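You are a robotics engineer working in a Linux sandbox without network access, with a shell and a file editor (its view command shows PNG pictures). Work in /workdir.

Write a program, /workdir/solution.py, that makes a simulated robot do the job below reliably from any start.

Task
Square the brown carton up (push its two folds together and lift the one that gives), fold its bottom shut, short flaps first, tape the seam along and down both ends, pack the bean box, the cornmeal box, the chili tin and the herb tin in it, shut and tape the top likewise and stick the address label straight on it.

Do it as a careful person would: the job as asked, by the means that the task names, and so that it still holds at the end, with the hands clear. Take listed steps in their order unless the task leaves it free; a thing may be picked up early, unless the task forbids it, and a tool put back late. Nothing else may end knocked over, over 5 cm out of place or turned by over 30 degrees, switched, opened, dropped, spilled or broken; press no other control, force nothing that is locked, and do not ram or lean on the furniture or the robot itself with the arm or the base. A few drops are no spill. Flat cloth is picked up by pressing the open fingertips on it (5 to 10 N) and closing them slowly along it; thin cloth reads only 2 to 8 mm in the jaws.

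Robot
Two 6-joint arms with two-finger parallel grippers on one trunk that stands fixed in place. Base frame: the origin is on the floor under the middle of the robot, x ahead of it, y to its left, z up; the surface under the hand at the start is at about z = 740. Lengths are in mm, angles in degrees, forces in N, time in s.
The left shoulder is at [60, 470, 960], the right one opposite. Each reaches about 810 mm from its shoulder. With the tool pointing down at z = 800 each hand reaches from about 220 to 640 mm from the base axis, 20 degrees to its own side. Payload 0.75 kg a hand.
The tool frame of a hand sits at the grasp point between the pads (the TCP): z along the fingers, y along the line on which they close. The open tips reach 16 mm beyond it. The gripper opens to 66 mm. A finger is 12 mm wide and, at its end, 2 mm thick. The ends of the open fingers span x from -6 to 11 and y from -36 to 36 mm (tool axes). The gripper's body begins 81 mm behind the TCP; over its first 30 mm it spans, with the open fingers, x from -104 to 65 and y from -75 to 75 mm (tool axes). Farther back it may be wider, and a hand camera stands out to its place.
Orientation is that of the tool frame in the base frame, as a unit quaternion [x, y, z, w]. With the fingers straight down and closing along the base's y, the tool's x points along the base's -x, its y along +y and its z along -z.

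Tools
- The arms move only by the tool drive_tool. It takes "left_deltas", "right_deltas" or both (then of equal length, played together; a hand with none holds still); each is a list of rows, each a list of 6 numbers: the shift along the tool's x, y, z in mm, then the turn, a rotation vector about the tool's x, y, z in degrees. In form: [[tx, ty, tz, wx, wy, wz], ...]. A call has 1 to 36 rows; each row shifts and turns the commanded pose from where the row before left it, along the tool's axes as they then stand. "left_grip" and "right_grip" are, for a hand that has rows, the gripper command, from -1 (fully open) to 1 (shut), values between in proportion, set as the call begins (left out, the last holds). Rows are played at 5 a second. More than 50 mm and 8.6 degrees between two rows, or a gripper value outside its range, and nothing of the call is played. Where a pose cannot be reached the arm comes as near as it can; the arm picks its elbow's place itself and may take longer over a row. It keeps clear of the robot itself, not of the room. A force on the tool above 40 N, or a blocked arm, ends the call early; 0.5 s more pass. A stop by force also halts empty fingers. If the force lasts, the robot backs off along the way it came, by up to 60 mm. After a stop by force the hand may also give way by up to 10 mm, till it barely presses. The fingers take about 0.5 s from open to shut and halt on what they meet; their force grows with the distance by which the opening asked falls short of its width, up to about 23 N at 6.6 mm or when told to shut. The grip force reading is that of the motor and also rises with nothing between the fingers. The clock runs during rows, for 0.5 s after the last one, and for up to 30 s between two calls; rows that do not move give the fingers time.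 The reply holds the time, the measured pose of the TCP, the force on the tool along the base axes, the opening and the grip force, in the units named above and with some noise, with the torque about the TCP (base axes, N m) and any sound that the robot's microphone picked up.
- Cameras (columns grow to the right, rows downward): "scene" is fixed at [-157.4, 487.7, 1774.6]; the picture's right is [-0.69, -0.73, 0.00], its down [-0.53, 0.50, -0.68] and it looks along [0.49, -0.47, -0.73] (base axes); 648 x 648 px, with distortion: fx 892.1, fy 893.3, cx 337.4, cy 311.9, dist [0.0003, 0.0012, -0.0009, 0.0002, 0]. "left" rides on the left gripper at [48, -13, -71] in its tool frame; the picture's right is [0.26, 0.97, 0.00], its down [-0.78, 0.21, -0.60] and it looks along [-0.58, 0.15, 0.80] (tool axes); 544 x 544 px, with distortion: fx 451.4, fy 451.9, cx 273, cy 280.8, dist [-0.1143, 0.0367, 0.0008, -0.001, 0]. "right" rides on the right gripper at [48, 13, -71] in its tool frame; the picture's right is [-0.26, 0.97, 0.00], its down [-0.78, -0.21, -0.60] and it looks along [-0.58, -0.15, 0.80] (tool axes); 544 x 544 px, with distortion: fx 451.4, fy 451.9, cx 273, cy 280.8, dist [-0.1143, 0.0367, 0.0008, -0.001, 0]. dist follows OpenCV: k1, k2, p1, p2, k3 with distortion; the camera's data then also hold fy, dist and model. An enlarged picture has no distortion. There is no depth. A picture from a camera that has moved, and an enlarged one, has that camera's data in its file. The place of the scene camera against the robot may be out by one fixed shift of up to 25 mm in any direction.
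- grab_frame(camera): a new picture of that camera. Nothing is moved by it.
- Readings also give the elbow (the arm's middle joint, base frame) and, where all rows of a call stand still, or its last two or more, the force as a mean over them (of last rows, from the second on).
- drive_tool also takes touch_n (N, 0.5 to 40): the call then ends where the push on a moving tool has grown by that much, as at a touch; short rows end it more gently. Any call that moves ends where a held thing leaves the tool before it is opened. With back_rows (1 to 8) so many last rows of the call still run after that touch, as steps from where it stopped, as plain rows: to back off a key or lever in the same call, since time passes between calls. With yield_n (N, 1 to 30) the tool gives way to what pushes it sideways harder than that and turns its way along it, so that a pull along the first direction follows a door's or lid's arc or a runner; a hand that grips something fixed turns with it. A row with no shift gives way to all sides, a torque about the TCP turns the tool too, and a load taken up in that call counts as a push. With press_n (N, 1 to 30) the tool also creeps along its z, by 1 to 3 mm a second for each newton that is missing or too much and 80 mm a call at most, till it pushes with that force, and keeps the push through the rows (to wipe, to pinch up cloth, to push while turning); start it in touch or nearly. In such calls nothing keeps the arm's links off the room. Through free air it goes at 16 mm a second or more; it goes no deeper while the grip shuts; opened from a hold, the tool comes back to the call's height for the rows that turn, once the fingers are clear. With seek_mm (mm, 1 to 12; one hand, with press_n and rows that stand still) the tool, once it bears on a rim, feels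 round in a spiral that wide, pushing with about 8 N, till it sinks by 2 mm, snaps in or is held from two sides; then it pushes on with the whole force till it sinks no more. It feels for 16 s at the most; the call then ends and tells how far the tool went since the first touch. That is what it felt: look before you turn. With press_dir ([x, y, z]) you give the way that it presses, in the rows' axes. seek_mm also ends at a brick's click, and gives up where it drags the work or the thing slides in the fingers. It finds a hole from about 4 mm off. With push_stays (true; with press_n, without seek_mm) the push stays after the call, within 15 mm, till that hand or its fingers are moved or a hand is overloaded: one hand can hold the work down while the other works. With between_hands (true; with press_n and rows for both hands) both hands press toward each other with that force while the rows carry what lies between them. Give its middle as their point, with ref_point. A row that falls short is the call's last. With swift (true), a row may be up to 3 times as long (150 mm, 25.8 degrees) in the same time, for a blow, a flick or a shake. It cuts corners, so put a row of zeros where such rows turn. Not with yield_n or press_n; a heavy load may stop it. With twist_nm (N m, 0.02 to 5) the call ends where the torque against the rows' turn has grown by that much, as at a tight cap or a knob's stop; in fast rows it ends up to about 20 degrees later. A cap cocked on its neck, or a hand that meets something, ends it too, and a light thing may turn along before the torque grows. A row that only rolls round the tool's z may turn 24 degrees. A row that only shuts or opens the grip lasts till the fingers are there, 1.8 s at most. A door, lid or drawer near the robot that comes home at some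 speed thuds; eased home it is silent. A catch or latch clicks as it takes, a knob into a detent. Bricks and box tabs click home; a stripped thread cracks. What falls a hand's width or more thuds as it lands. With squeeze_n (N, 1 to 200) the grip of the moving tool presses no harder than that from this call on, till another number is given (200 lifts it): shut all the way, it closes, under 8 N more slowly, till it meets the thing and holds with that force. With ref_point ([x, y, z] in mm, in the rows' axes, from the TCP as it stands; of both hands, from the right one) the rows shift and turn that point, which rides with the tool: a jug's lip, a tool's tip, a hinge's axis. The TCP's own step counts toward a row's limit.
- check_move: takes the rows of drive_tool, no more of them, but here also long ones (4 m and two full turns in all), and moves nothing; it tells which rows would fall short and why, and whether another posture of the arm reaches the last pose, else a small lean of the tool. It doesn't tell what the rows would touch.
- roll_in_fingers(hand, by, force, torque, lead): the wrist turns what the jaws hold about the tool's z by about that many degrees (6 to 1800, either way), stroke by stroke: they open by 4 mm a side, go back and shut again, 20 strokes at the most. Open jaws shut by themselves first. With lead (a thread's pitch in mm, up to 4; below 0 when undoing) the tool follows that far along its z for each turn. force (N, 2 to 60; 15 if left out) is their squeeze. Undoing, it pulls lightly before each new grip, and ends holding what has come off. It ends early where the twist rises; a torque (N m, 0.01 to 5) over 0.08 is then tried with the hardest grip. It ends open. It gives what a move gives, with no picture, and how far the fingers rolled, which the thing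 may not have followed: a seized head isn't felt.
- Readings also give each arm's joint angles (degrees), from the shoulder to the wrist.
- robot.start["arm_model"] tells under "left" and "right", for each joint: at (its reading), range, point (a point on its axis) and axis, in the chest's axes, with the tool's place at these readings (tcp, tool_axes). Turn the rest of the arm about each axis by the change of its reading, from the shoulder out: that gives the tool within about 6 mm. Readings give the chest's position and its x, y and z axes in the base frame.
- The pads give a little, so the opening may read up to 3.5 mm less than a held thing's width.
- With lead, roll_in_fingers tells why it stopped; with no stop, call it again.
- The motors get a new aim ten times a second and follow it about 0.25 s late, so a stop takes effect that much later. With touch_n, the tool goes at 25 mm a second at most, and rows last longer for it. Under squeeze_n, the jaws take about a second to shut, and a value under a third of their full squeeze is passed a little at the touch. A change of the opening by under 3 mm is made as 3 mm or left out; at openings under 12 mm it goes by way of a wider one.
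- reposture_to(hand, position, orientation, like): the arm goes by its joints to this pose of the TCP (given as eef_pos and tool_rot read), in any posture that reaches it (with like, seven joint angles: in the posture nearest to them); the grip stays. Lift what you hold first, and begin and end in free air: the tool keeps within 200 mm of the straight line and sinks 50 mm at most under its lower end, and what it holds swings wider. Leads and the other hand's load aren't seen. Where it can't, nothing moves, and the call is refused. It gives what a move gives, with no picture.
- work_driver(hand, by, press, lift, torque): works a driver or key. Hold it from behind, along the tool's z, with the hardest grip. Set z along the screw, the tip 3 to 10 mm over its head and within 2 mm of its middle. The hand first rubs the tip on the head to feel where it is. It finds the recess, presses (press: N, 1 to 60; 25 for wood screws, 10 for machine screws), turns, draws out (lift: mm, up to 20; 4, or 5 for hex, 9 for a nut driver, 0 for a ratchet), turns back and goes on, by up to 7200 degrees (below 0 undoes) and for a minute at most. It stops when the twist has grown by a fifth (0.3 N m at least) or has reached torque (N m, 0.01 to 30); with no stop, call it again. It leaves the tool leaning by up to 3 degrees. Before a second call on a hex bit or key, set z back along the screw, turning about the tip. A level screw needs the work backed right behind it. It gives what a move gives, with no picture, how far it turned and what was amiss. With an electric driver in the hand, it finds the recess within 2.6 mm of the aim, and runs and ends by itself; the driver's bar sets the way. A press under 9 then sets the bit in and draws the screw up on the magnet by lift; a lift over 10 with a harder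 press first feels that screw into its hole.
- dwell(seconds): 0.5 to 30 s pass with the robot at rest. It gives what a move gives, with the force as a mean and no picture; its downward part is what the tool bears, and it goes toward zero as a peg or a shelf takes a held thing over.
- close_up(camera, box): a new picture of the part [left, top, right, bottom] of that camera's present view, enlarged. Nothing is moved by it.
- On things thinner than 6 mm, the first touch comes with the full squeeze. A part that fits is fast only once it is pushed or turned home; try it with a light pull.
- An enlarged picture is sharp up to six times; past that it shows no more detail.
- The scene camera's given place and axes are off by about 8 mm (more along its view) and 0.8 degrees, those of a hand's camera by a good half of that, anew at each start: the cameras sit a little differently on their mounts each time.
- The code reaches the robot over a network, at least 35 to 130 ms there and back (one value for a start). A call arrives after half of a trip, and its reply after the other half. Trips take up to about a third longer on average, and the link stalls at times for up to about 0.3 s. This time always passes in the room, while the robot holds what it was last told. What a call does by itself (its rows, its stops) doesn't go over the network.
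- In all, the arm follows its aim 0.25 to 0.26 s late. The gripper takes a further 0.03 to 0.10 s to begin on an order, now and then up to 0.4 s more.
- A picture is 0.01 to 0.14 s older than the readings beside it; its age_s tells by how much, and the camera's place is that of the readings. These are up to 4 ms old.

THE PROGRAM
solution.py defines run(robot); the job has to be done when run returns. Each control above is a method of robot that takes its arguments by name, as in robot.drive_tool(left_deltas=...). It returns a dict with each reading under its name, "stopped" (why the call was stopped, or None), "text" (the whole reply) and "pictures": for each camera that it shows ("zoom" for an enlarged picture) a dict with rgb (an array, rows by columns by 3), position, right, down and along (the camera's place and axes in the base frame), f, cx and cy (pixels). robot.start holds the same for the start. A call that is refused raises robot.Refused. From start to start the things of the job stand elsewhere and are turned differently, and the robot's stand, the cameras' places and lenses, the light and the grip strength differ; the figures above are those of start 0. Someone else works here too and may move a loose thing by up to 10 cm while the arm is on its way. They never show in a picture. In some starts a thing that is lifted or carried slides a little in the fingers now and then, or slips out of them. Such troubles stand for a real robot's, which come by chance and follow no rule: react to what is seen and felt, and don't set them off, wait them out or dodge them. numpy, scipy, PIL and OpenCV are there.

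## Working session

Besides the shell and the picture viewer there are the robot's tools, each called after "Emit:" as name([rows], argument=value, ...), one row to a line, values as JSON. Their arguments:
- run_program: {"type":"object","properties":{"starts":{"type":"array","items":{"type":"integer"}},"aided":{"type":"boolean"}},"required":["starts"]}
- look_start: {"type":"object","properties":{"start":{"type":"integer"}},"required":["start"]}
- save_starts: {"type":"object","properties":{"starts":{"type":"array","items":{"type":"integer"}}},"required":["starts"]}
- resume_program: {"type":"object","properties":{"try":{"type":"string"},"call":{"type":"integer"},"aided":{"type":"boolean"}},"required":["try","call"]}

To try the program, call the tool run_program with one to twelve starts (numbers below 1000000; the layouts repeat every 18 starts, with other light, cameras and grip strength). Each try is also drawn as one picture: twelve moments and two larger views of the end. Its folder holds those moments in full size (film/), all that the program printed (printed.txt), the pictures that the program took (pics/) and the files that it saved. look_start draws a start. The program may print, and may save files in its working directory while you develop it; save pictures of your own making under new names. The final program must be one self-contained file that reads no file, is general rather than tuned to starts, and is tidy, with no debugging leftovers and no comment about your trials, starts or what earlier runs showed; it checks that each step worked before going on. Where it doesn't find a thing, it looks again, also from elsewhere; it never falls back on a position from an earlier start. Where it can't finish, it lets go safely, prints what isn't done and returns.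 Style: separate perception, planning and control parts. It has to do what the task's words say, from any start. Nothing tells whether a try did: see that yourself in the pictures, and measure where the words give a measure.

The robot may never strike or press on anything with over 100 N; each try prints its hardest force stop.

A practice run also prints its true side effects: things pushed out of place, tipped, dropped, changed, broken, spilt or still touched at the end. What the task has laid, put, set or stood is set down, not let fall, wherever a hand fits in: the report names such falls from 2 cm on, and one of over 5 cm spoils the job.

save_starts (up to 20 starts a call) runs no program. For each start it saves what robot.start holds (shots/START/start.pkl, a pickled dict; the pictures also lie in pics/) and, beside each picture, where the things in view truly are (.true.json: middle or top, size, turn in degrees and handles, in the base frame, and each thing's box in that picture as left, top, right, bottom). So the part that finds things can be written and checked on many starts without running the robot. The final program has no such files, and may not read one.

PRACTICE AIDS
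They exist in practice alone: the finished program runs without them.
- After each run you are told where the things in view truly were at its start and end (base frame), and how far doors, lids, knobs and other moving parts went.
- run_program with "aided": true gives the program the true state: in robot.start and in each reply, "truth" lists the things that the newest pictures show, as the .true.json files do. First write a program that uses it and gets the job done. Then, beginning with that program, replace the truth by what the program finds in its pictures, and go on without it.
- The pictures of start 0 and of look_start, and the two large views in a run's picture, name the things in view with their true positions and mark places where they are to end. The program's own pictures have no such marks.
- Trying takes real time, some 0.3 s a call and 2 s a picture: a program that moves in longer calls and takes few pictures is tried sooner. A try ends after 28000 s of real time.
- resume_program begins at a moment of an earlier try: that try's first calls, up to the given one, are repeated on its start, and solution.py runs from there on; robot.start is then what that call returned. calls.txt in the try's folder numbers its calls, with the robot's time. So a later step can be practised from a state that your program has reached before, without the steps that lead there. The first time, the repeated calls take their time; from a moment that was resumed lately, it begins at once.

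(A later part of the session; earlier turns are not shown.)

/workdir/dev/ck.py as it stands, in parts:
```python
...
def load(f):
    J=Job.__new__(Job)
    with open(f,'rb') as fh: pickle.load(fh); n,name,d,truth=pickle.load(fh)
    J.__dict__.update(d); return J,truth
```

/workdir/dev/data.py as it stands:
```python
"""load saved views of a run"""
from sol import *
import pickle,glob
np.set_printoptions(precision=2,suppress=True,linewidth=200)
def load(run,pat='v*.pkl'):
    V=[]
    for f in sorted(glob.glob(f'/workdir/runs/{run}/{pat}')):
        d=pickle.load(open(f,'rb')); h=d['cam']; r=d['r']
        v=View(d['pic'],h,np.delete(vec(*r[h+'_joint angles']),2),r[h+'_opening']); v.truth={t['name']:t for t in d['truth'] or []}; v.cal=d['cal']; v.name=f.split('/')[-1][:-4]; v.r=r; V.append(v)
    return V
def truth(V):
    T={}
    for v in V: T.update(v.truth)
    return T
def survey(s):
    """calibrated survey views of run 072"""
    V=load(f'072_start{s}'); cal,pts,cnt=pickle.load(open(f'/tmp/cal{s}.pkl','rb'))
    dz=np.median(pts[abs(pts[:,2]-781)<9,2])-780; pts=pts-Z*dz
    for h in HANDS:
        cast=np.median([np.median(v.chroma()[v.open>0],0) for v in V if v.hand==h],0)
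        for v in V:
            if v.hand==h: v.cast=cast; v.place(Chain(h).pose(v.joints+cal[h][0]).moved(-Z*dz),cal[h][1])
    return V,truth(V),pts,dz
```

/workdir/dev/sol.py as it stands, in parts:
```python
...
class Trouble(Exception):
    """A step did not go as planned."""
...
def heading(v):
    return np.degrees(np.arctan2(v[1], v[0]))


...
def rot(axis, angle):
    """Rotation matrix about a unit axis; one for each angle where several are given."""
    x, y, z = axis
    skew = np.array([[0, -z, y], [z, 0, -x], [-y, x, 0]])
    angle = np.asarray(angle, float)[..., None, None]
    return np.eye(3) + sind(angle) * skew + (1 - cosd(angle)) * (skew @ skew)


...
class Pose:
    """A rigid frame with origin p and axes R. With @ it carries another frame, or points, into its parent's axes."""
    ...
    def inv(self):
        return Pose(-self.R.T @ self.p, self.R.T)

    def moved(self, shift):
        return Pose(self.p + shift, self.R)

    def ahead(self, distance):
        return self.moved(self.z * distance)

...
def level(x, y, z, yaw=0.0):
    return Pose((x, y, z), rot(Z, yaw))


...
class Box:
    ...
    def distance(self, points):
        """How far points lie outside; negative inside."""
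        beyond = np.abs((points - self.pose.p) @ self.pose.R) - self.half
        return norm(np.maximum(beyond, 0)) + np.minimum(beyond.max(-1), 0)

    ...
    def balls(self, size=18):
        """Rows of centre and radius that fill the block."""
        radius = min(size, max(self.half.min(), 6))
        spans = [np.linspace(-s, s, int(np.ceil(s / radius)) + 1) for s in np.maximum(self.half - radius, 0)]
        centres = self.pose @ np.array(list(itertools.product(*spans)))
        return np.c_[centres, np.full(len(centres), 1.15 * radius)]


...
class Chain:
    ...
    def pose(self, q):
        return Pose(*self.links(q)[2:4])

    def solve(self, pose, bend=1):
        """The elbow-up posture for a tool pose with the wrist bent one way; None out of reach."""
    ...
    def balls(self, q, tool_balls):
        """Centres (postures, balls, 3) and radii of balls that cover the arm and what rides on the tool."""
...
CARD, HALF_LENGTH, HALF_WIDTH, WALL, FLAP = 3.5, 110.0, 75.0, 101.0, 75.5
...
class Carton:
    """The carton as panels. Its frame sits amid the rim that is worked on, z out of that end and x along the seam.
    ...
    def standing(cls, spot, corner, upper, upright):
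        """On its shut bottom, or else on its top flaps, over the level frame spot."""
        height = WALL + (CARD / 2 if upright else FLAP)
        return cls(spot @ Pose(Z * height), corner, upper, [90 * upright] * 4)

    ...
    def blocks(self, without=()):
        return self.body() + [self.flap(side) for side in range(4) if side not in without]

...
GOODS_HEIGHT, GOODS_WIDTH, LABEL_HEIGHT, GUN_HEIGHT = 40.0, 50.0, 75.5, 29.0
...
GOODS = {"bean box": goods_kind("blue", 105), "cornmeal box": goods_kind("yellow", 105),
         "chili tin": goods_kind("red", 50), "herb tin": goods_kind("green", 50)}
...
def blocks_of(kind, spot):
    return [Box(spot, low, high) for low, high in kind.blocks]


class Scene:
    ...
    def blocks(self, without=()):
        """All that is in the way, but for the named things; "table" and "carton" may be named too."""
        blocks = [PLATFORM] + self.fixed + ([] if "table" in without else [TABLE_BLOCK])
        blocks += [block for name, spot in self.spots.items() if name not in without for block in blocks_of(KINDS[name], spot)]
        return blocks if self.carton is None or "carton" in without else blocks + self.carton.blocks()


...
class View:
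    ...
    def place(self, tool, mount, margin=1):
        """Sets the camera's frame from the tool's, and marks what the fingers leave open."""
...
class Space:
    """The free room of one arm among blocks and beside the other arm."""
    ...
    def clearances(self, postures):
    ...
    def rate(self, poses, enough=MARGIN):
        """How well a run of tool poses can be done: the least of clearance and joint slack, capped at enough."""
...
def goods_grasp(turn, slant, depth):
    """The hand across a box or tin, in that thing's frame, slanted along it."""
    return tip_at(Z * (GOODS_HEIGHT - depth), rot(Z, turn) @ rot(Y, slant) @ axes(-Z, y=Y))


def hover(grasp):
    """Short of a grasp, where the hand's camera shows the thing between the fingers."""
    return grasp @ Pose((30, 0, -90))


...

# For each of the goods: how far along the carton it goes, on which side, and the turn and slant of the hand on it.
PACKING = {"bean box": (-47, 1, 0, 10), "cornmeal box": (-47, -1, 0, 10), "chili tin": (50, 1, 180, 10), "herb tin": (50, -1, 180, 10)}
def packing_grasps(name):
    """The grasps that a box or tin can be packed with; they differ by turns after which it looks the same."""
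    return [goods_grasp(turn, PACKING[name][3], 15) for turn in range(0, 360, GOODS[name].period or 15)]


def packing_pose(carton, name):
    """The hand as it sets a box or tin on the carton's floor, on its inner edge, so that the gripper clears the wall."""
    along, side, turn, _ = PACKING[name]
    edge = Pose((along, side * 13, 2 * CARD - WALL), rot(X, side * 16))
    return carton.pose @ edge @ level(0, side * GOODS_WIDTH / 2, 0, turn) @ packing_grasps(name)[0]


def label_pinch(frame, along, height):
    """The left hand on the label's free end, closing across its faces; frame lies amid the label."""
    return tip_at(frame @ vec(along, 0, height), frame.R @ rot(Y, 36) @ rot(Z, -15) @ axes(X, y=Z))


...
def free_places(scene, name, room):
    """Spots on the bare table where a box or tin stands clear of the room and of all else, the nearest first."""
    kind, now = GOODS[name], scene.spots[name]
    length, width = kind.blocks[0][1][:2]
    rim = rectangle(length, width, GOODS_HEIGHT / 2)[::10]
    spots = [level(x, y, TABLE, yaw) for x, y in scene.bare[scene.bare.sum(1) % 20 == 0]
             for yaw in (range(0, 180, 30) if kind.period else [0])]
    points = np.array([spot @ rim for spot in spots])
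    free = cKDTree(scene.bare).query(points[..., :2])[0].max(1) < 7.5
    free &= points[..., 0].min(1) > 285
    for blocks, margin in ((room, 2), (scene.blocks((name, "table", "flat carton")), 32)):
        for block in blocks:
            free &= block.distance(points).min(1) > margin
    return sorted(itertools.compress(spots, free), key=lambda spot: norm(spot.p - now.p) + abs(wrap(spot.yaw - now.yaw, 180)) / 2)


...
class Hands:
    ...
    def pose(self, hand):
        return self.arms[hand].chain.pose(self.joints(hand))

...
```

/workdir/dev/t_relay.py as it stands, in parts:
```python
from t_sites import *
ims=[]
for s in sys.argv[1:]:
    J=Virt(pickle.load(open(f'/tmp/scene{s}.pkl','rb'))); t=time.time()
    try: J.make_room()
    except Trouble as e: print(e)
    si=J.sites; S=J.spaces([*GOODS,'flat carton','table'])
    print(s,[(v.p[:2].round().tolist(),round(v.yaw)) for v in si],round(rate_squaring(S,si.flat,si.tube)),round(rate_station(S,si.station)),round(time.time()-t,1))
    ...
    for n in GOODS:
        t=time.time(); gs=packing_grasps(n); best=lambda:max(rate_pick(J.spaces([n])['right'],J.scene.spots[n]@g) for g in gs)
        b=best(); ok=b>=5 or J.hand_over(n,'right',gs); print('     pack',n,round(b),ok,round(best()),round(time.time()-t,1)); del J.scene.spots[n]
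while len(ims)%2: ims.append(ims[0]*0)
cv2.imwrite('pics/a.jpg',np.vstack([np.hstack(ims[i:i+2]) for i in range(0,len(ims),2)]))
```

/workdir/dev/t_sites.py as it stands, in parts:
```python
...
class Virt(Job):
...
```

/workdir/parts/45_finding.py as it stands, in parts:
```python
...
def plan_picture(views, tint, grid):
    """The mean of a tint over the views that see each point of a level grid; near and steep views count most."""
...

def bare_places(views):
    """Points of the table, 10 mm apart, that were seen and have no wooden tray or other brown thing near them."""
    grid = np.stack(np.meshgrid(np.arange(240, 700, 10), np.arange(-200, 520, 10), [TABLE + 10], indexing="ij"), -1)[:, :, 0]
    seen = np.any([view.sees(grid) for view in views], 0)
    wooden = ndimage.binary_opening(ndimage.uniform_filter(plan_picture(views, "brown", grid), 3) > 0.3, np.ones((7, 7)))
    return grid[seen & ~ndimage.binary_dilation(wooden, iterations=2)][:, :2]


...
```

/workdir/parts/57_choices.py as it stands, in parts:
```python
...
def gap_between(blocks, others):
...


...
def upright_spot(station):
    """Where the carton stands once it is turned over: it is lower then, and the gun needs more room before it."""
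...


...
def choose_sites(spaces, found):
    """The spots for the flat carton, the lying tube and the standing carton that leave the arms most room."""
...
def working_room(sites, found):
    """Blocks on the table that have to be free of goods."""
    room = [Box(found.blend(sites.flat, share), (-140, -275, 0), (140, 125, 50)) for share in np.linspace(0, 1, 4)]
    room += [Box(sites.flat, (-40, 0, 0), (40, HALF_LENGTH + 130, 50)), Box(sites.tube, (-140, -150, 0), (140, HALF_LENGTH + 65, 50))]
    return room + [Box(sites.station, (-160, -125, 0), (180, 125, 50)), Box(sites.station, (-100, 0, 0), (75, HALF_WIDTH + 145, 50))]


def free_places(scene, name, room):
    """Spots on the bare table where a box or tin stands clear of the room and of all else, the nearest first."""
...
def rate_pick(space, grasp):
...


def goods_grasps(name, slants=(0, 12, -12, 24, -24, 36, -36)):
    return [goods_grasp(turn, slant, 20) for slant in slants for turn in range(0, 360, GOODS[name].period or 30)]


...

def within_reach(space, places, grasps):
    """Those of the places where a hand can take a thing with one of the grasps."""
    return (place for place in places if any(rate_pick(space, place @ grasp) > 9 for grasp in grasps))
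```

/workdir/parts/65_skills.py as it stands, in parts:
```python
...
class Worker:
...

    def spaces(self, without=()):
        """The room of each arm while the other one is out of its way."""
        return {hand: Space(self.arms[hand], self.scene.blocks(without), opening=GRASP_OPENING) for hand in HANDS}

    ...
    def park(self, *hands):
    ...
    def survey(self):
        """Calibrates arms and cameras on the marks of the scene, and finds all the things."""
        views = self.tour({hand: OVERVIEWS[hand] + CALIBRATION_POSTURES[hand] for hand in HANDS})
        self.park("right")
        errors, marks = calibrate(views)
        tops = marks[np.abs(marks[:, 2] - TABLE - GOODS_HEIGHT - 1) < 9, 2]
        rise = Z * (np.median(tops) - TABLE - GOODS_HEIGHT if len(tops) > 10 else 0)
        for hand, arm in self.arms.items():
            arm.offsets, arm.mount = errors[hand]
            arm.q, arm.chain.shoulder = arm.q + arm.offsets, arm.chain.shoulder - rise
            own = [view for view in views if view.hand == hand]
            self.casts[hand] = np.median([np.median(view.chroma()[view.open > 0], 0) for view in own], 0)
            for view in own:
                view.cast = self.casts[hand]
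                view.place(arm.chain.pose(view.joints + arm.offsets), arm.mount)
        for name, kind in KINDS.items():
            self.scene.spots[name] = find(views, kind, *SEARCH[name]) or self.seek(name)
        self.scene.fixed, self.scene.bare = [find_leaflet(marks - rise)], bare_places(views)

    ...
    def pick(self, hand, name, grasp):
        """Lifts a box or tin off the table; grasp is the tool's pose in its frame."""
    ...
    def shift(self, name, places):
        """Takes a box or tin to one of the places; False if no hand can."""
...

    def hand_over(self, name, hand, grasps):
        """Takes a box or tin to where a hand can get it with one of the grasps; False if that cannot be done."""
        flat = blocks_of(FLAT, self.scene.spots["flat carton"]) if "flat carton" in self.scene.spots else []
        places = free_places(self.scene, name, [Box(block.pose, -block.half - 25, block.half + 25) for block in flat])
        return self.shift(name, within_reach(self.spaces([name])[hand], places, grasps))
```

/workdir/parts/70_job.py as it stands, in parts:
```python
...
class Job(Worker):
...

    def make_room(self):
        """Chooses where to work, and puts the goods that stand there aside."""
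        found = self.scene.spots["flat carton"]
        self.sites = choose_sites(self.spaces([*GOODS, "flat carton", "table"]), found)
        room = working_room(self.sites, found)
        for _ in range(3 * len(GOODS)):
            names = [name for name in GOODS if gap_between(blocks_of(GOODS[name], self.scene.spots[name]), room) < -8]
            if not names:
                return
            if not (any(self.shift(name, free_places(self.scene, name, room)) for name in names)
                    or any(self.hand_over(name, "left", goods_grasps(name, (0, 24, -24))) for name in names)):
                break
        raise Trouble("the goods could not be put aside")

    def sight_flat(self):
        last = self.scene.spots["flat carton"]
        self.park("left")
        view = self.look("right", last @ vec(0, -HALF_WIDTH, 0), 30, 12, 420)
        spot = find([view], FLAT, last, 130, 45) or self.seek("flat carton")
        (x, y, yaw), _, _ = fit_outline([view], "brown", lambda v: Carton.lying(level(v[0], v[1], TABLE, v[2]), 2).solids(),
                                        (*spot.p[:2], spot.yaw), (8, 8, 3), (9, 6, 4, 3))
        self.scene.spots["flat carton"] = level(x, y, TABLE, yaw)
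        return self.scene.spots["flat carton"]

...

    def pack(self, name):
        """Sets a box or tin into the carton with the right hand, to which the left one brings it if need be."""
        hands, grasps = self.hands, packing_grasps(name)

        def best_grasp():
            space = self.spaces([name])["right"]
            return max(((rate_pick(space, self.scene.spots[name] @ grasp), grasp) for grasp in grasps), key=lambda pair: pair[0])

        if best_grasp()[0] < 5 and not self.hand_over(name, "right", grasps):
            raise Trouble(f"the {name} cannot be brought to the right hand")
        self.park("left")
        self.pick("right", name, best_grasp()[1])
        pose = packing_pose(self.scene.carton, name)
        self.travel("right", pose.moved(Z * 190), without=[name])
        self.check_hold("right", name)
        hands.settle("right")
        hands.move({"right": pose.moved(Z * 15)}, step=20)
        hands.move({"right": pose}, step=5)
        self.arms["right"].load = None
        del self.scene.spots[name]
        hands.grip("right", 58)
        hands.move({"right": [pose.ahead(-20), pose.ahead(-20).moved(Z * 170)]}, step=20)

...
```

View /workdir/pics/a.jpg

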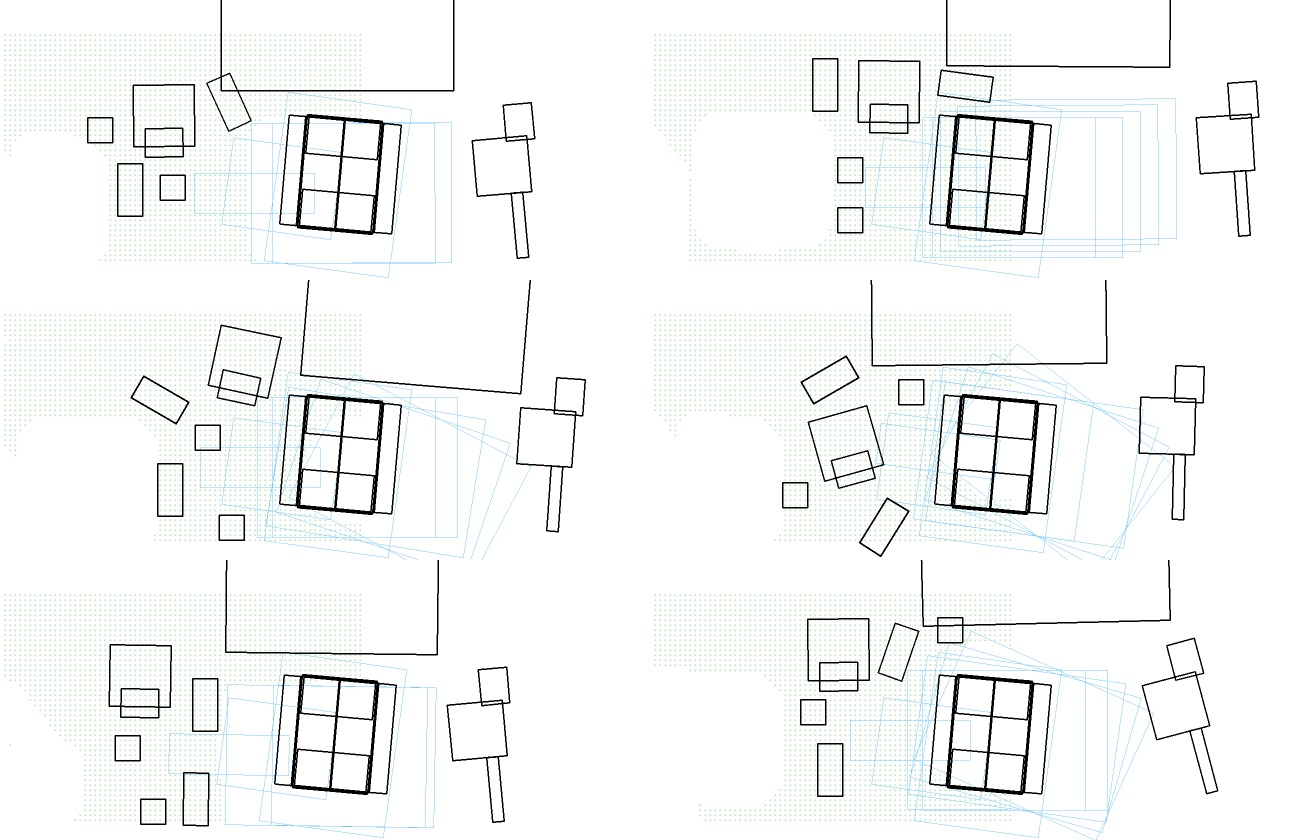

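```bash
cd /workdir; python3 - <<'E'
p='parts/45_finding.py'; s=open(p).read()
s=s.replace('''def bare_places(views):
    """Points of the table, 10 mm apart, that were seen and have no wooden tray or other brown thing near them."""''','''def bare_places(views, flat):
    """Points of the table, 10 mm apart, that were seen and have no wooden tray near them; flat is the carton's spot."""''')
s=s.replace('''    wooden = ndimage.binary_opening(ndimage.uniform_filter(plan_picture(views, "brown", grid), 3) > 0.3, np.ones((7, 7)))
''','''    brown = plan_picture(views, "brown", grid) * (blocks_of(FLAT, flat)[0].distance(grid) > 10)
    wooden = ndimage.binary_opening(ndimage.uniform_filter(brown, 3) > 0.3, np.ones((7, 7)))
''')
open(p,'w').write(s)
p='parts/65_skills.py'; s=open(p).read()
s=s.replace("bare_places(views)",'bare_places(views, self.scene.spots["flat carton"])')
s=s.replace('''    def spaces(self, without=()):
        """The room of each arm while the other one is out of its way."""
        return {hand: Space(self.arms[hand], self.scene.blocks(without), opening=GRASP_OPENING) for hand in HANDS}''','''    def spaces(self, without=(), more=()):
        """The room of each arm while the other one is out of its way."""
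        return {hand: Space(self.arms[hand], [*self.scene.blocks(without), *more], opening=GRASP_OPENING) for hand in HANDS}''')
a=s.index('    def hand_over(')
s=s[:a]+'''    def bring(self, name, space, grasps, room):
        """Takes a box or tin out of a room to where the arm of a space can get it, if need be by way of another place."""
        def places(spaces, choice, blocks):
            return (place for place in free_places(self.scene, name, blocks)
                    if any(best_grasp(each, place, choice)[0] > 9 for each in spaces))

        if self.shift(name, places([space], grasps, room)):
            return True
        flat = blocks_of(FLAT, self.scene.spots["flat carton"]) if "flat carton" in self.scene.spots else []
        between = places([self.spaces([name])["left"]], goods_grasps(name, [0]),
                         [Box(block.pose, -block.half - 25, block.half + 25) for block in flat])
        return self.shift(name, between) and self.shift(name, places([space], grasps, room))
'''
open(p,'w').write(s)
p='parts/57_choices.py'; s=open(p).read()
a=s.index('def within_reach(')
s=s[:a].rstrip('\n')+'\n'
s=s.replace('''def goods_grasps(''','''def best_grasp(space, spot, grasps):
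    """The rating of the best of some grasps of a thing on a spot, and that grasp; the earlier one of equals."""
    return max(((rate_pick(space, spot @ grasp), grasp) for grasp in grasps), key=lambda pair: pair[0])


def goods_grasps(''')
s=s.replace("Box(sites.station, (-100, 0, 0), (75, HALF_WIDTH + 145, 50))]","Box(sites.station, (-55, 0, 0), (75, HALF_WIDTH + 135, 50)),\n                   Box(upright_spot(sites.station), (-125, 0, 0), (0, HALF_WIDTH + 160, 50))]")
open(p,'w').write(s)
p='parts/70_job.py'; s=open(p).read()
a=s.index('    def make_room('); b=s.index('    def sight_flat(')
s=s[:a]+'''    def make_room(self):
        """Chooses where to work, and moves the goods that stand there, or that could not be fetched once the carton does."""
        spots = self.scene.spots
        self.sites = choose_sites(self.spaces([*GOODS, "flat carton", "table"]), spots["flat carton"])
        room = working_room(self.sites, spots["flat carton"])
        carton = Carton.standing(upright_spot(self.sites.station), 90, (0, -28, 0, -28), True).blocks()

        def later(name):
            return self.spaces([name, "flat carton"], carton)["left"]

        for _ in range(2 * len(GOODS)):
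            hindering = [name for name in GOODS if gap_between(blocks_of(GOODS[name], spots[name]), room) < -8]
            remote = [name for name in GOODS if best_grasp(later(name), spots[name], goods_grasps(name))[0] < 6]
            if not any(self.bring(name, later(name), goods_grasps(name, (0, 12, -12)), room) for name in hindering + remote):
                break
        if hindering:
            raise Trouble("the goods could not be put aside")

'''+s[b:]
a=s.index('        def best_grasp():'); b=s.index('        pose = packing_pose(')
s=s[:a].rstrip('\n')+'''
        space = self.spaces([name])["right"]
        if best_grasp(space, self.scene.spots[name], grasps)[0] < 5 and not self.bring(name, space, grasps, []):
            raise Trouble(f"the {name} cannot be brought to the right hand")
        self.park("left")
        self.pick("right", name, best_grasp(space, self.scene.spots[name], grasps)[1])
'''+s[b:]
open(p,'w').write(s)
E
./build; python3 - <<'E'
p='/workdir/dev/t_relay.py'; s=open(p).read()
s=s.replace("J.hand_over(n,'right',gs)","J.bring(n,J.spaces([n])['right'],gs,[])")
s=s.replace("; t=time.time()\n    try","; t=time.time()\n    g=np.stack(np.meshgrid(np.arange(240,700,10),np.arange(-200,520,10),[750],indexing='ij'),-1).reshape(-1,3); J.scene.bare=np.unique(np.r_[J.scene.bare,g[blocks_of(FLAT,J.scene.spots['flat carton'])[0].distance(g)<45][:,:2]],axis=0)\n    try")
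open(p,'w').write(s)
E
./py dev/t_relay.py 11 5 9 12 13 7
```

```text
    bean box left [380. 260.] 0 slant 0
    chili tin left [500. 320.] 0 slant 0
11 [([374.0, -108.0], 0), ([374.0, -200.0], 0), ([380.0, -155.0], -8)] 17 22 3.3
    bean box left [340.  60.] 0 slant 0
     pack bean box -1000 True 12 0.8
     pack cornmeal box -1000 False -1000 1.6
    chili tin left [350.  70.] 0 slant 0
     pack chili tin -1000 True 12 0.5
    herb tin left [350.  70.] 0 slant 0
     pack herb tin -1000 True 12 0.4
    bean box right [320. -60.] 90 slant 0
    bean box left [570. 190.] 90 slant 0
    chili tin left [320. 120.] 0 slant 0
    herb tin left [420. 120.] 0 slant 0
    cornmeal box right [430.  10.] 90 slant 24
    cornmeal box left [570. 330.] 90 slant 0
5 [([385.0, -150.0], 0), ([385.0, -220.0], 0), ([380.0, -155.0], -8)] 11 13 11.0
    bean box left [570. 190.] 90 slant 0
     pack bean box -1000 False -1000 2.4
    cornmeal box left [570. 330.] 90 slant 0
     pack cornmeal box -1000 False -1000 2.4
    chili tin left [320.  80.] 0 slant 0
     pack chili tin -1000 True 12 0.3
    herb tin left [360.  60.] 0 slant 0
     pack herb tin -1000 True 12 0.3
    bean box left [340. 180.] 0 slant 0
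    cornmeal box left [520. 200.] 60 slant 12
9 [([385.0, -120.0], 0), ([385.0, -200.0], 0), ([380.0, -155.0], -8)] 12 16 2.7
    bean box left [340. 180.] 0 slant 0
     pack bean box -1000 False -1000 2.5
    cornmeal box left [520. 200.] 60 slant 0
     pack cornmeal box -1000 False -1000 2.5
     pack chili tin 12 True 12 0.1
    herb tin left [370.  50.] 0 slant 0
     pack herb tin -1000 True 12 0.4
    bean box left [560. 160.] -60 slant 0
    cornmeal box left [540. 280.] 0 slant 0
    chili tin left [330. 230.] 0 slant 0
12 [([400.0, -175.0], -8), ([397.0, -200.0], -8), ([390.0, -165.0], -8)] 12 8 3.1
    bean box left [330.  10.] -90 slant 12
     pack bean box -1000 True 12 0.9
    cornmeal box left [320.  20.] 90 slant 0
     pack cornmeal box -1000 True 12 0.9
    chili tin left [320.  60.] 0 slant 0
     pack chili tin -1000 True 12 0.3
    herb tin left [340.   0.] 0 slant 24
     pack herb tin -1000 True 12 0.7
    cornmeal box left [480. 100.] 0 slant 0
13 [([369.0, -58.0], -1), ([367.0, -200.0], -1), ([380.0, -145.0], -8)] 17 16 2.0
    bean box left [340.  60.] 0 slant 0
     pack bean box -1000 True 12 0.9
    cornmeal box left [360.  60.] 30 slant 0
     pack cornmeal box -1000 True 12 1.0
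    chili tin left [320.  80.] 0 slant 0
     pack chili tin -1000 True 12 0.3
    herb tin left [320.  80.] 0 slant 0
     pack herb tin -1000 True 12 0.4
    bean box left [340. 160.] 0 slant 0
    herb tin left [550. 270.] 0 slant 0
7 [([400.0, -120.0], 0), ([400.0, -200.0], 0), ([380.0, -155.0], -8)] 20 22 3.6
    bean box left [340.  60.] 0 slant 0
     pack bean box -1000 True 12 0.9
     pack cornmeal box -1000 False -1000 1.5
    chili tin left [350.  70.] 0 slant 0
     pack chili tin -1000 True 12 0.4
    herb tin left [350.  70.] 0 slant 0
     pack herb tin -1000 True 12 0.6
```

```bash
cd /workdir; cat > dev/t_map.py <<'E'
from t_sites import *
arms={h:Arm(h) for h in HANDS}
K=Carton.standing(level(411,-160,TABLE,-5),90,(0,-26,0,-28),True)
S={h:Space(arms[h],[PLATFORM,TABLE_BLOCK]+K.blocks(),opening=62) for h in HANDS}
for yaw in(0,30,60,90,120,150):
    print('yaw',yaw,' x=300..440')
    for y in(0,20,40,60,80): print('  ',y,' '.join('%4d/%-4d'%(max(-99,best_grasp(S['right'],level(x,y,TABLE,yaw),packing_grasps('bean box'))[0]),max(-99,best_grasp(S['left'],level(x,y,TABLE,yaw),goods_grasps('bean box',[0]))[0])) for x in range(300,441,20)))
E
./py dev/t_map.py
```

```text
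yaw 0  x=300..440
   0   -6/-9    -11/-13   -10/-11   -12/-11   -10/-12   -11/-14   -13/-16   -14/-99 
   20    6/-1      1/-11    -8/-9     -7/-7     -9/-6     -8/-4     -6/-3    -99/-1  
   40   12/10     11/6       5/8       6/10      8/11    -99/12    -99/12    -99/12  
   60   12/12     12/12     12/12    -99/12    -99/12    -99/12    -99/12    -99/12  
   80   12/12    -99/12    -99/12    -99/12    -99/12    -99/12    -99/12    -99/12  
yaw 30  x=300..440
   0   -8/-15    -7/-16    -6/-16    -5/-15   -14/-13   -25/-12   -26/-10   -24/-99 
   20    4/-1      5/-2    -14/-1    -13/0     -11/-4    -13/-4    -16/-2    -99/-1  
   40    1/12      1/12      3/12      4/12      6/12      0/12    -99/12    -99/12  
   60   12/12     12/12     12/12     12/12    -99/12    -99/12    -99/12    -99/12  
   80   12/12     12/12    -99/12    -99/12    -99/12    -99/12    -99/12    -99/12  
yaw 60  x=300..440
   0   -3/-1     -1/-3      0/-17   -99/-15   -99/-14   -14/-12   -13/-13   -14/-99 
   20   12/12    -99/5     -99/-7    -99/-6    -99/-4    -17/-2    -19/0     -99/-26 
   40    1/12    -99/10    -99/11    -99/12    -99/12    -99/12    -99/12    -99/12  
   60    3/12    -99/12    -99/12    -99/12    -99/12    -99/12    -99/12    -99/12  
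   80    5/12      0/12    -99/12    -99/12    -99/12    -99/12    -99/12    -99/12  
yaw 90  x=300..440
   0   12/-18     0/-16     0/-15     2/-14   -16/-13   -15/-19   -14/-17   -13/-99 
   20   12/0      12/1     -18/2     -20/4     -21/5     -19/7     -18/-24   -99/-26 
   40  -19/12    -20/12    -22/12    -23/12    -25/12    -26/12    -99/12    -99/-5  
   60  -15/12    -20/12    -19/12    -17/12    -99/12    -99/12    -99/12    -99/12  
   80  -10/12    -15/12    -99/12    -99/12    -99/12    -99/12    -99/12    -99/12  
yaw 120  x=300..440
   0    0/-18    -3/-17    -3/-15    -2/-15    -1/-17    -3/-18   -19/-20   -99/-99 
   20   12/-28    12/-28    12/-27    11/-25   -24/-6    -25/-5    -99/-21   -99/-19 
   40   12/-12     7/-11   -20/-9    -18/-7    -17/3     -99/8     -99/12    -99/-1  
   60  -15/5     -15/6     -14/8     -99/10    -99/11    -99/12    -99/12    -99/12  
   80    0/12    -99/12    -99/12    -99/12    -99/12    -99/12    -99/12    -99/12  
yaw 150  x=300..440
   0   -1/-9     -7/-12    -6/-14   -10/-15   -10/-16    -9/-18    -7/-17   -99/-99 
   20   12/0       4/1       5/-5      6/-4      7/-2    -99/-1    -99/0     -99/2   
   40   12/12     12/12     12/12      4/12    -99/12    -99/12    -99/12    -99/12  
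   60   12/12     12/12    -99/12    -99/12    -99/12    -99/12    -99/12    -99/12  
   80  -99/12    -99/12    -99/12    -99/12    -99/12    -99/12    -99/12    -99/12  
```

```bash
cd /workdir; cat > dev/t_map.py <<'E'
from t_sites import *
np.set_printoptions(precision=0,suppress=True,linewidth=200)
arms={h:Arm(h) for h in HANDS}
K=Carton.standing(level(411,-160,TABLE,-5),90,(0,-26,0,-28),True)
S={h:Space(arms[h],[PLATFORM,TABLE_BLOCK]+K.blocks(),opening=62) for h in HANDS}
P=Space(arms['right'],[PLATFORM]+[b for i,b in enumerate(K.blocks()) if i not in(1,3,5,7)],opening=58)
for along in(-47,50):
  for sl in(10,-10,-18,-25,-32):
    for side in(1,-1):
      for turn in(0,180):
        T=K.pose@Pose((along, side * 13, 2 * CARD - WALL), rot(X, side * 16))@level(0,side*25,0,turn)@goods_grasp(0,sl,15)
        ps=[T.moved(Z*z) for z in(0,40,80,120,190)]
        r=P.rate(ps,99)
        if r>0: print(along,sl,side,turn,round(r),arms['right'].chain.solve(T),P.clearances([arms['right'].chain.solve(p) for p in ps]))
gs=[goods_grasp(t,-25,15) for t in(0,180)]
for yaw in(0,30,60,90,120):
    print('yaw',yaw,' x=300..440')
    for y in(40,60,80,100,120,140): print('  ',y,' '.join('%4d/%-4d'%(max(-99,best_grasp(S['right'],level(x,y,TABLE,yaw),gs)[0]),max(-99,best_grasp(S['left'],level(x,y,TABLE,yaw),goods_grasps('bean box',[0]))[0])) for x in range(300,441,20)))
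E
./py dev/t_map.py
```

```text
-47 10 1 0 7 [40. 33. 97. 25. 48. 27.] [ 7. 11. 23. 40. 75.]
-47 10 -1 0 7 [44. 40. 85. -3. 74. 52.] [ 7. 11. 23. 42. 75.]
-47 -25 1 180 6 [  36.   41.   86.   30.   67. -158.] [ 6. 10. 22. 40. 76.]
-47 -25 -1 180 6 [  40.   46.   75.    7.   87. -134.] [ 6. 10. 23. 41. 76.]
-47 -32 1 180 5 [  34.   45.   79.   32.   76. -159.] [ 5.  9. 22. 39. 77.]
-47 -32 -1 180 5 [  38.   50.   70.   11.   94. -135.] [ 5.  9. 22. 41. 77.]
50 10 1 180 7 [  38.   35.   94.    8.   33. -142.] [ 7. 11. 23. 40. 73.]
50 10 -1 180 7 [  43.   41.   81.  -20.   64. -124.] [ 7. 11. 23. 42. 73.]
50 -25 1 0 6 [ 43.  33. 102. -27.  19.  75.] [ 6. 10. 22. 40. 74.]
50 -25 -1 0 6 [ 47.  38.  92. -38.  53.  73.] [ 6. 10. 23. 41. 74.]
50 -32 1 0 5 [ 46.  32. 106. -59.  18. 109.] [ 5.  9. 22. 39. 75.]
50 -32 -1 0 5 [ 49.  37.  97. -48.  49.  83.] [ 5.  9. 22. 41. 75.]
yaw 0  x=300..440
   40   12/10     12/6       9/8       7/10      9/11     10/12      6/12      8/12  
   60   12/12     12/12     12/12     12/12     12/12     12/12      6/12    -99/12  
   80   12/12     12/12     12/12     12/12      4/12    -99/12    -99/12    -99/12  
   100   12/12      6/12    -99/12    -99/12    -99/12    -99/12    -99/12    -99/12  
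   120  -99/12    -99/12    -99/12    -99/12    -99/12    -99/12    -99/12    -99/12  
   140  -99/12    -99/12    -99/12    -99/12    -99/12    -99/12    -99/12    -99/12  
yaw 30  x=300..440
   40    5/12     -4/12     -7/12     -6/12    -12/12    -14/12    -13/12    -11/12  
   60   12/12     11/12     10/12      0/12     -5/12     -5/12     -5/12     -4/12  
   80   12/12     12/12     12/12      6/12      3/12      5/12      6/12      8/12  
   100   12/12     12/12     12/12     12/12     12/12     12/12      3/12    -99/12  
   120   12/12     12/12     12/12     12/12      3/12    -99/12    -99/12    -99/12  
   140   12/12      7/12    -99/12    -99/12    -99/12    -99/12    -99/12    -99/12  
yaw 60  x=300..440
   40   -7/12    -12/10    -11/11     -9/12    -10/12    -11/12    -10/12    -11/12  
   60    3/12    -10/12    -10/12    -12/12    -13/12    -13/12    -12/12    -10/12  
   80    0/12     -5/12     -4/12     -3/12     -4/12    -16/12    -14/12    -13/12  
   100    9/12      6/12      8/12      9/12      7/12      1/12      3/12      4/12  
   120   12/12     12/12     12/12     12/12     12/12     11/12    -99/12    -99/12  
   140   12/12     12/12     12/12     12/12    -99/12    -99/12    -99/12    -99/12  
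yaw 90  x=300..440
   40  -12/12    -17/12    -17/12    -15/12    -14/12    -13/12    -14/12    -14/-5  
   60  -11/12    -18/12     -8/12    -13/12    -11/12    -10/12     -8/12     -6/12  
   80    1/12     -7/12     -3/12     -4/12     -6/12     -7/12     -8/12    -10/12  
   100    4/12    -14/12    -20/12    -19/12    -17/12    -16/12    -99/12    -99/12  
   120   10/12     -3/12     -3/12     -1/12      0/12    -99/12    -99/12    -99/12  
   140   12/12     12/12     11/12    -99/12    -99/12    -99/12    -99/12    -99/12  
yaw 120  x=300..440
   40  -12/-12   -12/-11   -10/-9     -9/-7     -9/3     -10/8     -12/12    -99/-1  
   60  -10/5     -11/6     -13/8     -14/10    -12/11    -11/12    -99/12    -99/12  
   80  -17/12    -18/12    -20/12    -19/12    -18/12    -99/12    -99/12    -99/12  
   100   -6/12     -4/12     -3/12    -99/12    -99/12    -99/12    -99/12    -99/12  
   120   12/12      4/12    -99/12    -99/12    -99/12    -99/12    -99/12    -99/12  
   140  -99/12    -99/12    -99/12    -99/12    -99/12    -99/12    -99/12    -99/12  
```

```bash
cd /workdir; python3 - <<'E'
p='parts/55_moves.py'; s=open(p).read()
a=s.index('# For each of the goods'); b=s.index('def label_pinch(')
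s=s[:a]+'''# For each of the goods: how far along the carton it goes, and on which side.
PACKING = {"bean box": (-47, 1), "cornmeal box": (-47, -1), "chili tin": (50, 1), "herb tin": (50, -1)}


def packing_grasps(name):
    """The shallow grasps with which the gripper fits into the carton."""
    return [goods_grasp(turn, slant, 15) for slant in (10, -25) for turn in range(0, 360, GOODS[name].period or 30)]


def packing_pose(carton, name, grasp):
    """The hand as it sets a box or tin into the carton: on its inner edge, the wrist leaning toward the carton's middle."""
    along, side = PACKING[name]
    edge = Pose((along, side * 13, 2 * CARD - WALL), rot(X, side * 16))
    return carton.pose @ edge @ level(0, side * GOODS_WIDTH / 2, 0, heading(along * grasp.z)) .inv().inv() @ grasp


'''+s[b:]
s=s.replace("heading(along * grasp.z)) .inv().inv()","-heading(along * grasp.z))")
open(p,'w').write(s)
p='parts/57_choices.py'; s=open(p).read()
s=s.replace("min(1) > 285","min(1) > 255")
open(p,'w').write(s)
p='parts/70_job.py'; s=open(p).read()
s=s.replace('''        self.pick("right", name, best_grasp(space, self.scene.spots[name], grasps)[1])
        pose = packing_pose(self.scene.carton, name)''','''        grasp = best_grasp(space, self.scene.spots[name], grasps)[1]
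        self.pick("right", name, grasp)
        pose = packing_pose(self.scene.carton, name, grasp)''')
open(p,'w').write(s)
E
./build; ./py - <<'E'
from sol import *
np.set_printoptions(precision=2,suppress=True)
K=Carton(Pose())
for n in('bean box','herb tin'):
    for g in packing_grasps(n)[::5]: print(n,packing_pose(K,n,g).z,packing_pose(K,n,g).x)
E
./py dev/t_relay.py 11 5 9 12 13 7
```

```text
bean box [-0.17  0.27 -0.95] [-0.98 -0.05  0.17]
herb tin [ 0.17 -0.27 -0.95] [0.98 0.05 0.17]
herb tin [ 0.17 -0.27 -0.95] [0.98 0.05 0.17]
herb tin [ 0.17 -0.27 -0.95] [0.98 0.05 0.17]
herb tin [ 0.42 -0.25 -0.87] [-0.91 -0.12 -0.41]
herb tin [ 0.42 -0.25 -0.87] [-0.91 -0.12 -0.41]
    bean box left [380. 260.] 0 slant 0
    chili tin left [290. 110.] 0 slant 0
11 [([374.0, -108.0], 0), ([374.0, -200.0], 0), ([380.0, -155.0], -8)] 17 22 2.8
    bean box left [400.  60.] 0 slant 0
     pack bean box -1000 True 12 0.7
     pack cornmeal box -1000 False -1000 1.2
     pack chili tin 12 True 12 0.1
    herb tin left [360. 140.] 0 slant 0
     pack herb tin -1000 True 12 0.2
    bean box right [320. -60.] 30 slant 0
    bean box left [590. 170.] 180 slant 12
    chili tin left [310. 110.] 0 slant 0
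    herb tin left [400. 120.] 0 slant 0
    cornmeal box right [430.  10.] 90 slant 24
    cornmeal box left [560. 280.] 90 slant 0
5 [([385.0, -150.0], 0), ([385.0, -220.0], 0), ([380.0, -155.0], -8)] 11 13 8.4
    bean box left [320.  20.] 180 slant 24
     pack bean box -1000 True 11 0.6
    cornmeal box left [560. 280.] 90 slant 0
     pack cornmeal box -1000 False -1000 2.0
     pack chili tin 12 True 12 0.1
     pack herb tin 11 True 11 0.1
    bean box left [310. 150.] 0 slant 0
    cornmeal box left [520. 200.] 60 slant 12
9 [([385.0, -120.0], 0), ([385.0, -200.0], 0), ([380.0, -155.0], -8)] 12 16 2.0
    bean box left [380.  20.] -30 slant 24
     pack bean box -1000 True 11 0.6
    cornmeal box left [380.  20.] -30 slant 24
     pack cornmeal box -1000 True 11 0.7
     pack chili tin 12 True 12 0.1
    herb tin left [430.  90.] 0 slant 0
     pack herb tin -1000 True 10 0.2
    bean box left [290. 170.] 90 slant 12
    cornmeal box left [560. 160.] -60 slant 0
    chili tin left [510. 270.] 0 slant 0
12 [([400.0, -175.0], -8), ([397.0, -200.0], -8), ([390.0, -165.0], -8)] 12 8 2.1
    bean box left [290.  30.] 90 slant 12
     pack bean box 0 True 12 0.6
    cornmeal box left [310.  30.] -60 slant 24
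     pack cornmeal box -1000 True 12 0.6
    chili tin left [290. 170.] 0 slant 0
     pack chili tin -1000 True 10 0.4
    herb tin left [340.   0.] 0 slant 24
     pack herb tin -19 True 12 0.5
    cornmeal box left [480. 100.] 0 slant 0
13 [([369.0, -58.0], -1), ([367.0, -200.0], -1), ([380.0, -145.0], -8)] 17 16 1.4
    bean box left [310.  90.] 0 slant 0
     pack bean box -1000 True 12 0.6
    cornmeal box left [400.  60.] 0 slant 0
     pack cornmeal box -1000 True 12 0.7
    chili tin left [290. 170.] 0 slant 0
     pack chili tin -1000 True 10 0.2
    herb tin left [320. 160.] 0 slant 0
     pack herb tin -1000 True 9 0.3
    bean box left [330. 130.] 30 slant 0
    herb tin left [550. 270.] 0 slant 0
7 [([400.0, -120.0], 0), ([400.0, -200.0], 0), ([380.0, -155.0], -8)] 20 22 2.5
     pack bean box 12 True 12 0.0
     pack cornmeal box -1000 False -1000 1.2
    chili tin left [400. 120.] 0 slant 0
     pack chili tin -1000 True 11 0.3
    herb tin left [400. 120.] 0 slant 0
     pack herb tin -1000 True 11 0.3
```

```bash
cd /workdir; cat > dev/t_dbg.py <<'E'
from t_sites import *
np.set_printoptions(precision=0,suppress=True,linewidth=200)
for s in(11,7):
    J=Virt(pickle.load(open(f'/tmp/scene{s}.pkl','rb'))); n='cornmeal box'; sp=J.scene.spots[n]; print(s,sp.p,sp.yaw); S=J.spaces([n])
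    for h in HANDS:
      for side in(0,-18,18):
        print(h,side,[ (sl,t,round(r)) for sl in(0,12,-12,24,-24,36,-36,48,-48) for t in(0,180) if (r:=rate_pick(S[h],sp@Pose(Z*20,rot(X,side))@Pose(-Z*20)@goods_grasp(t,sl,20)))>-99])
E
./py dev/t_dbg.py; ./py - <<'E'
import json,glob
for s in range(18):
    f=glob.glob(f'/workdir/shots/{s}/pics/*scene*.true.json')
    if not f: continue
    t=json.load(open(f[0])); t=t if isinstance(t,list) else t.get('things',t)
    print(s,' '.join(f"{x['name'].split()[0][:5]}({x['centre'][0]:.0f},{x['centre'][1]:.0f},{x['yaw']:.0f})" for x in t if x['name'] in('bean box','cornmeal box','chili tin','herb tin','address label','brown carton')))
E
```

```text
11 [556.  62. 740.] 24.362718009378195
left 0 []
left -18 [(0, 0, -3), (0, 180, -3), (12, 180, -1), (-12, 0, 0), (24, 180, -4), (-24, 0, -4), (36, 180, -2), (-36, 0, -2), (48, 180, -9), (-48, 0, -9)]
left 18 []
right 0 [(48, 180, -2), (-48, 0, -2)]
right -18 []
right 18 [(36, 180, 5), (-36, 0, 2), (48, 180, 5), (-48, 0, 6)]
7 [576.  23. 740.] -19.001583986742908
left 0 [(36, 180, -10), (-36, 0, -10), (48, 180, -14), (-48, 0, -14)]
left -18 [(24, 180, -18), (-24, 0, -18), (36, 180, -25), (-36, 0, -25), (48, 180, -29), (-48, 0, -28)]
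left 18 [(36, 180, 0), (48, 180, -12), (-48, 0, -14)]
right 0 []
right -18 []
right 18 []
0 brown(422,-158,-90) bean(332,28,0) cornm(467,28,0) chili(307,113,-90) herb(442,145,95) addre(552,143,-90)
1 brown(365,-216,-77) bean(518,16,-5) cornm(254,-4,1) chili(287,136,-19) herb(430,96,-35) addre(535,144,-88)
2 brown(372,-157,-90) bean(282,28,0) cornm(417,28,0) chili(256,201,-3) herb(346,165,-170) addre(502,143,-90)
3 brown(365,-110,-66) bean(329,82,-11) cornm(521,149,30) chili(279,164,-9) herb(402,196,37) addre(636,141,-90)
4 bean(255,-3,-8) cornm(392,-54,1) chili(574,-107,-88) herb(253,78,3) addre(557,100,-95)
5 brown(422,-258,-90) bean(341,-88,34) cornm(589,-109,-98) chili(325,66,-14) herb(412,49,-84) addre(552,43,-90)
6 brown(348,-165,-91) bean(293,29,0) cornm(432,4,0) chili(451,149,173) herb(284,175,56) addre(556,135,-112)
7 brown(436,-179,-114) bean(323,-5,1) cornm(574,22,-19) chili(454,194,-90) herb(465,45,145) addre(552,143,-90)
8 brown(358,-148,-72) bean(332,81,31) cornm(551,53,-38) chili(286,200,-13) herb(469,187,-32) addre(573,202,-89)
9 brown(389,-235,-118) bean(282,-37,-14) cornm(427,-15,56) chili(262,57,108) herb(442,104,-178) addre(570,36,-102)
10 brown(372,-158,-90) bean(279,132,-108) cornm(417,28,0) chili(519,-1,60) herb(386,141,-108) addre(502,143,-90)
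11 brown(372,-107,-90) bean(430,91,-176) cornm(554,62,-156) chili(297,93,0) herb(383,175,-113) addre(502,193,-90)
12 bean(263,51,-32) cornm(425,3,179) chili(257,-51,94) herb(534,-2,95) addre(407,122,-74)
13 brown(372,-58,-90) bean(282,128,0) cornm(417,128,0) chili(257,213,-90) herb(383,266,-19) addre(502,243,-90)
14 bean(282,-72,0) cornm(417,-72,0) chili(369,49,23) herb(274,86,-19) addre(502,43,-90)
15 brown(342,-76,-80) bean(298,265,177) cornm(434,122,-8) chili(402,212,82) herb(252,125,-163) addre(568,138,-65)
16 brown(422,-208,-90) bean(332,-22,0) cornm(482,-36,-82) chili(333,154,-84) herb(457,143,130) addre(552,93,-90)
17 brown(416,-167,-104) bean(264,9,3) cornm(405,50,-48) chili(236,88,-80) herb(397,164,-154) addre(548,90,-105)
```

```bash
cd /workdir; python3 - <<'E'
p='parts/57_choices.py'; s=open(p).read()
s=s.replace("slants=(0, 12, -12, 24, -24, 36, -36)","slants=(0, 12, -12, 24, -24, 36, -36, 48, -48)")
open(p,'w').write(s)
p='parts/70_job.py'; s=open(p).read()
a=s.index('    def pack(self, name):'); b=s.index('        pose = packing_pose(')
s=s[:a]+'''    def fetch(self, name):
        """Gets a box or tin into the right hand's reach, putting others aside where they hinder that; gives the grasp."""
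        spots, grasps = self.scene.spots, packing_grasps(name)
        room = [Box(self.scene.carton.pose, (-170, 0, -WALL), (60, HALF_WIDTH + 210, 0))]
        for other in [None] + sorted(set(spots) & set(GOODS) - {name}, key=lambda other: spots[other].p[1]):
            if other:
                self.shift(other, free_places(self.scene, other, room + [Box(spots[name], (-170, -90, 0), (170, 90, 50))]))
            space = self.spaces([name])["right"]
            if best_grasp(space, spots[name], grasps)[0] > 5 or self.bring(name, space, grasps, []):
                return best_grasp(space, spots[name], grasps)[1]
        raise Trouble(f"the {name} cannot be brought to the right hand")

    def pack(self, name):
        """Sets a box or tin into the carton with the right hand."""
        hands, grasp = self.hands, self.fetch(name)
        self.park("left")
        self.pick("right", name, grasp)
'''+s[b:]
open(p,'w').write(s)
p='dev/t_relay.py'; s=open(p).read()
a=s.index("        t=time.time(); gs"); b=s.index("while len(ims)")
s=s[:a]+'''        t=time.time()
        try: J.fetch(n); print('     pack',n,round(time.time()-t,1))
        except Trouble as e: print('     FAIL',n)
        del J.scene.spots[n]
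'''+s[b:]
open(p,'w').write(s)
E
./build; ./py dev/t_relay.py 11 5 7
```

```text
    bean box left [380. 260.] 0 slant 0
    chili tin left [290. 110.] 0 slant 0
    cornmeal box right [440.  60.] 0 slant 48
    cornmeal box left [530.  50.] -30 slant 12
11 [([374.0, -108.0], 0), ([374.0, -200.0], 0), ([380.0, -155.0], -8)] 17 22 5.9
    bean box left [370.  50.] 30 slant 0
     pack bean box 0.7
    cornmeal box left [430.  50.] 0 slant 12
     pack cornmeal box 0.7
     pack chili tin 0.0
    herb tin left [360. 140.] 0 slant 0
     pack herb tin 0.2
    bean box right [320. -60.] 30 slant 0
    bean box left [590. 170.] 180 slant 12
    chili tin left [310. 110.] 0 slant 0
    herb tin left [400. 120.] 0 slant 0
    cornmeal box right [430.  10.] 90 slant 24
    cornmeal box left [560. 280.] 90 slant 0
5 [([385.0, -150.0], 0), ([385.0, -220.0], 0), ([380.0, -155.0], -8)] 11 13 9.9
    bean box left [320.  20.] 180 slant 24
     pack bean box 0.7
    cornmeal box left [560. 280.] 90 slant 0
    chili tin left [520. 480.] 0 slant 0
    cornmeal box left [290.  90.] 90 slant 0
     pack cornmeal box 3.5
    chili tin left [310. 130.] 0 slant 0
     pack chili tin 0.3
     pack herb tin 0.0
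    bean box left [330. 130.] 30 slant 0
    herb tin left [550. 270.] 0 slant 0
7 [([400.0, -120.0], 0), ([400.0, -200.0], 0), ([380.0, -155.0], -8)] 20 22 2.7
     pack bean box 0.0
    chili tin left [460. 200.] 0 slant 0
    herb tin left [550. 270.] 0 slant 0
     FAIL cornmeal box
    chili tin left [400. 120.] 0 slant 0
     pack chili tin 0.2
    herb tin left [400. 120.] 0 slant 0
     pack herb tin 0.3
```

```bash
cd /workdir; cat > dev/t_dbg.py <<'E'
from t_sites import *
np.set_printoptions(precision=0,suppress=True,linewidth=200)
for s in(7,):
    J=Virt(pickle.load(open(f'/tmp/scene{s}.pkl','rb'))); n='cornmeal box'; sp=J.scene.spots[n]; print(s,sp.p,sp.yaw); S=J.spaces([*GOODS])
    for h in ['left']:
      for tw in(0,-15,15):
       for side in(0,18):
        print(h,tw,side,[ (sl,t,round(r)) for sl in(0,12,-12,24,-24,36,-36,48,-48) for t in(0,180) if (r:=rate_pick(S[h],sp@Pose(Z*20,rot(X,side))@Pose(-Z*20)@goods_grasp(t+tw,sl,20)))>-99])
    g=sp@goods_grasp(180,36,20); a=J.arms['left']
    for T in(hover(g),g.ahead(-40),g,g.moved(Z*70)):
        q=a.chain.solve(T); print(q); c,r=a.chain.balls(q,S['left'].tool)
        for b in S['left'].blocks:
            d=b.distance(c[0])-r
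            if d.min()<15: print('    ',b.pose.p,b.half,d.min().round(),d.argmin(),c[0][d.argmin()])
E
./py dev/t_dbg.py
```

```text
7 [576.  23. 740.] -19.001583986742908
left 0 0 [(36, 180, -10), (-36, 0, -10), (48, 180, -14), (-48, 0, -14)]
left 0 18 [(36, 180, 0), (48, 180, -1), (-48, 0, -1)]
left -15 0 [(24, 180, -9), (-24, 0, -9), (36, 180, -14), (-36, 0, -14), (48, 180, -23), (-48, 0, -23)]
left -15 18 [(36, 180, 0), (-36, 0, 0), (48, 180, -7), (-48, 0, -7)]
left 15 0 [(36, 180, 0), (-36, 0, 0), (48, 180, -2), (-48, 0, -2)]
left 15 18 []
[  47.   46.   64.  -25.   40. -137.]
[  47.   52.   64.  -29.   35. -133.]
     [580. 143. 778.] [62. 61. 38.] -5.0 16 [536.  78. 819.]
     [526. 142. 814.] [28. 38.  2.] 12.0 18 [525.  85. 832.]
[  46.   61.   53.  -27.   36. -136.]
     [580. 143. 778.] [62. 61. 38.] -10.0 20 [540.  79. 818.]
     [526. 142. 814.] [28. 38.  2.] 5.0 34 [539.  99. 837.]
[  46.   54.   53.  -23.   43. -140.]
```

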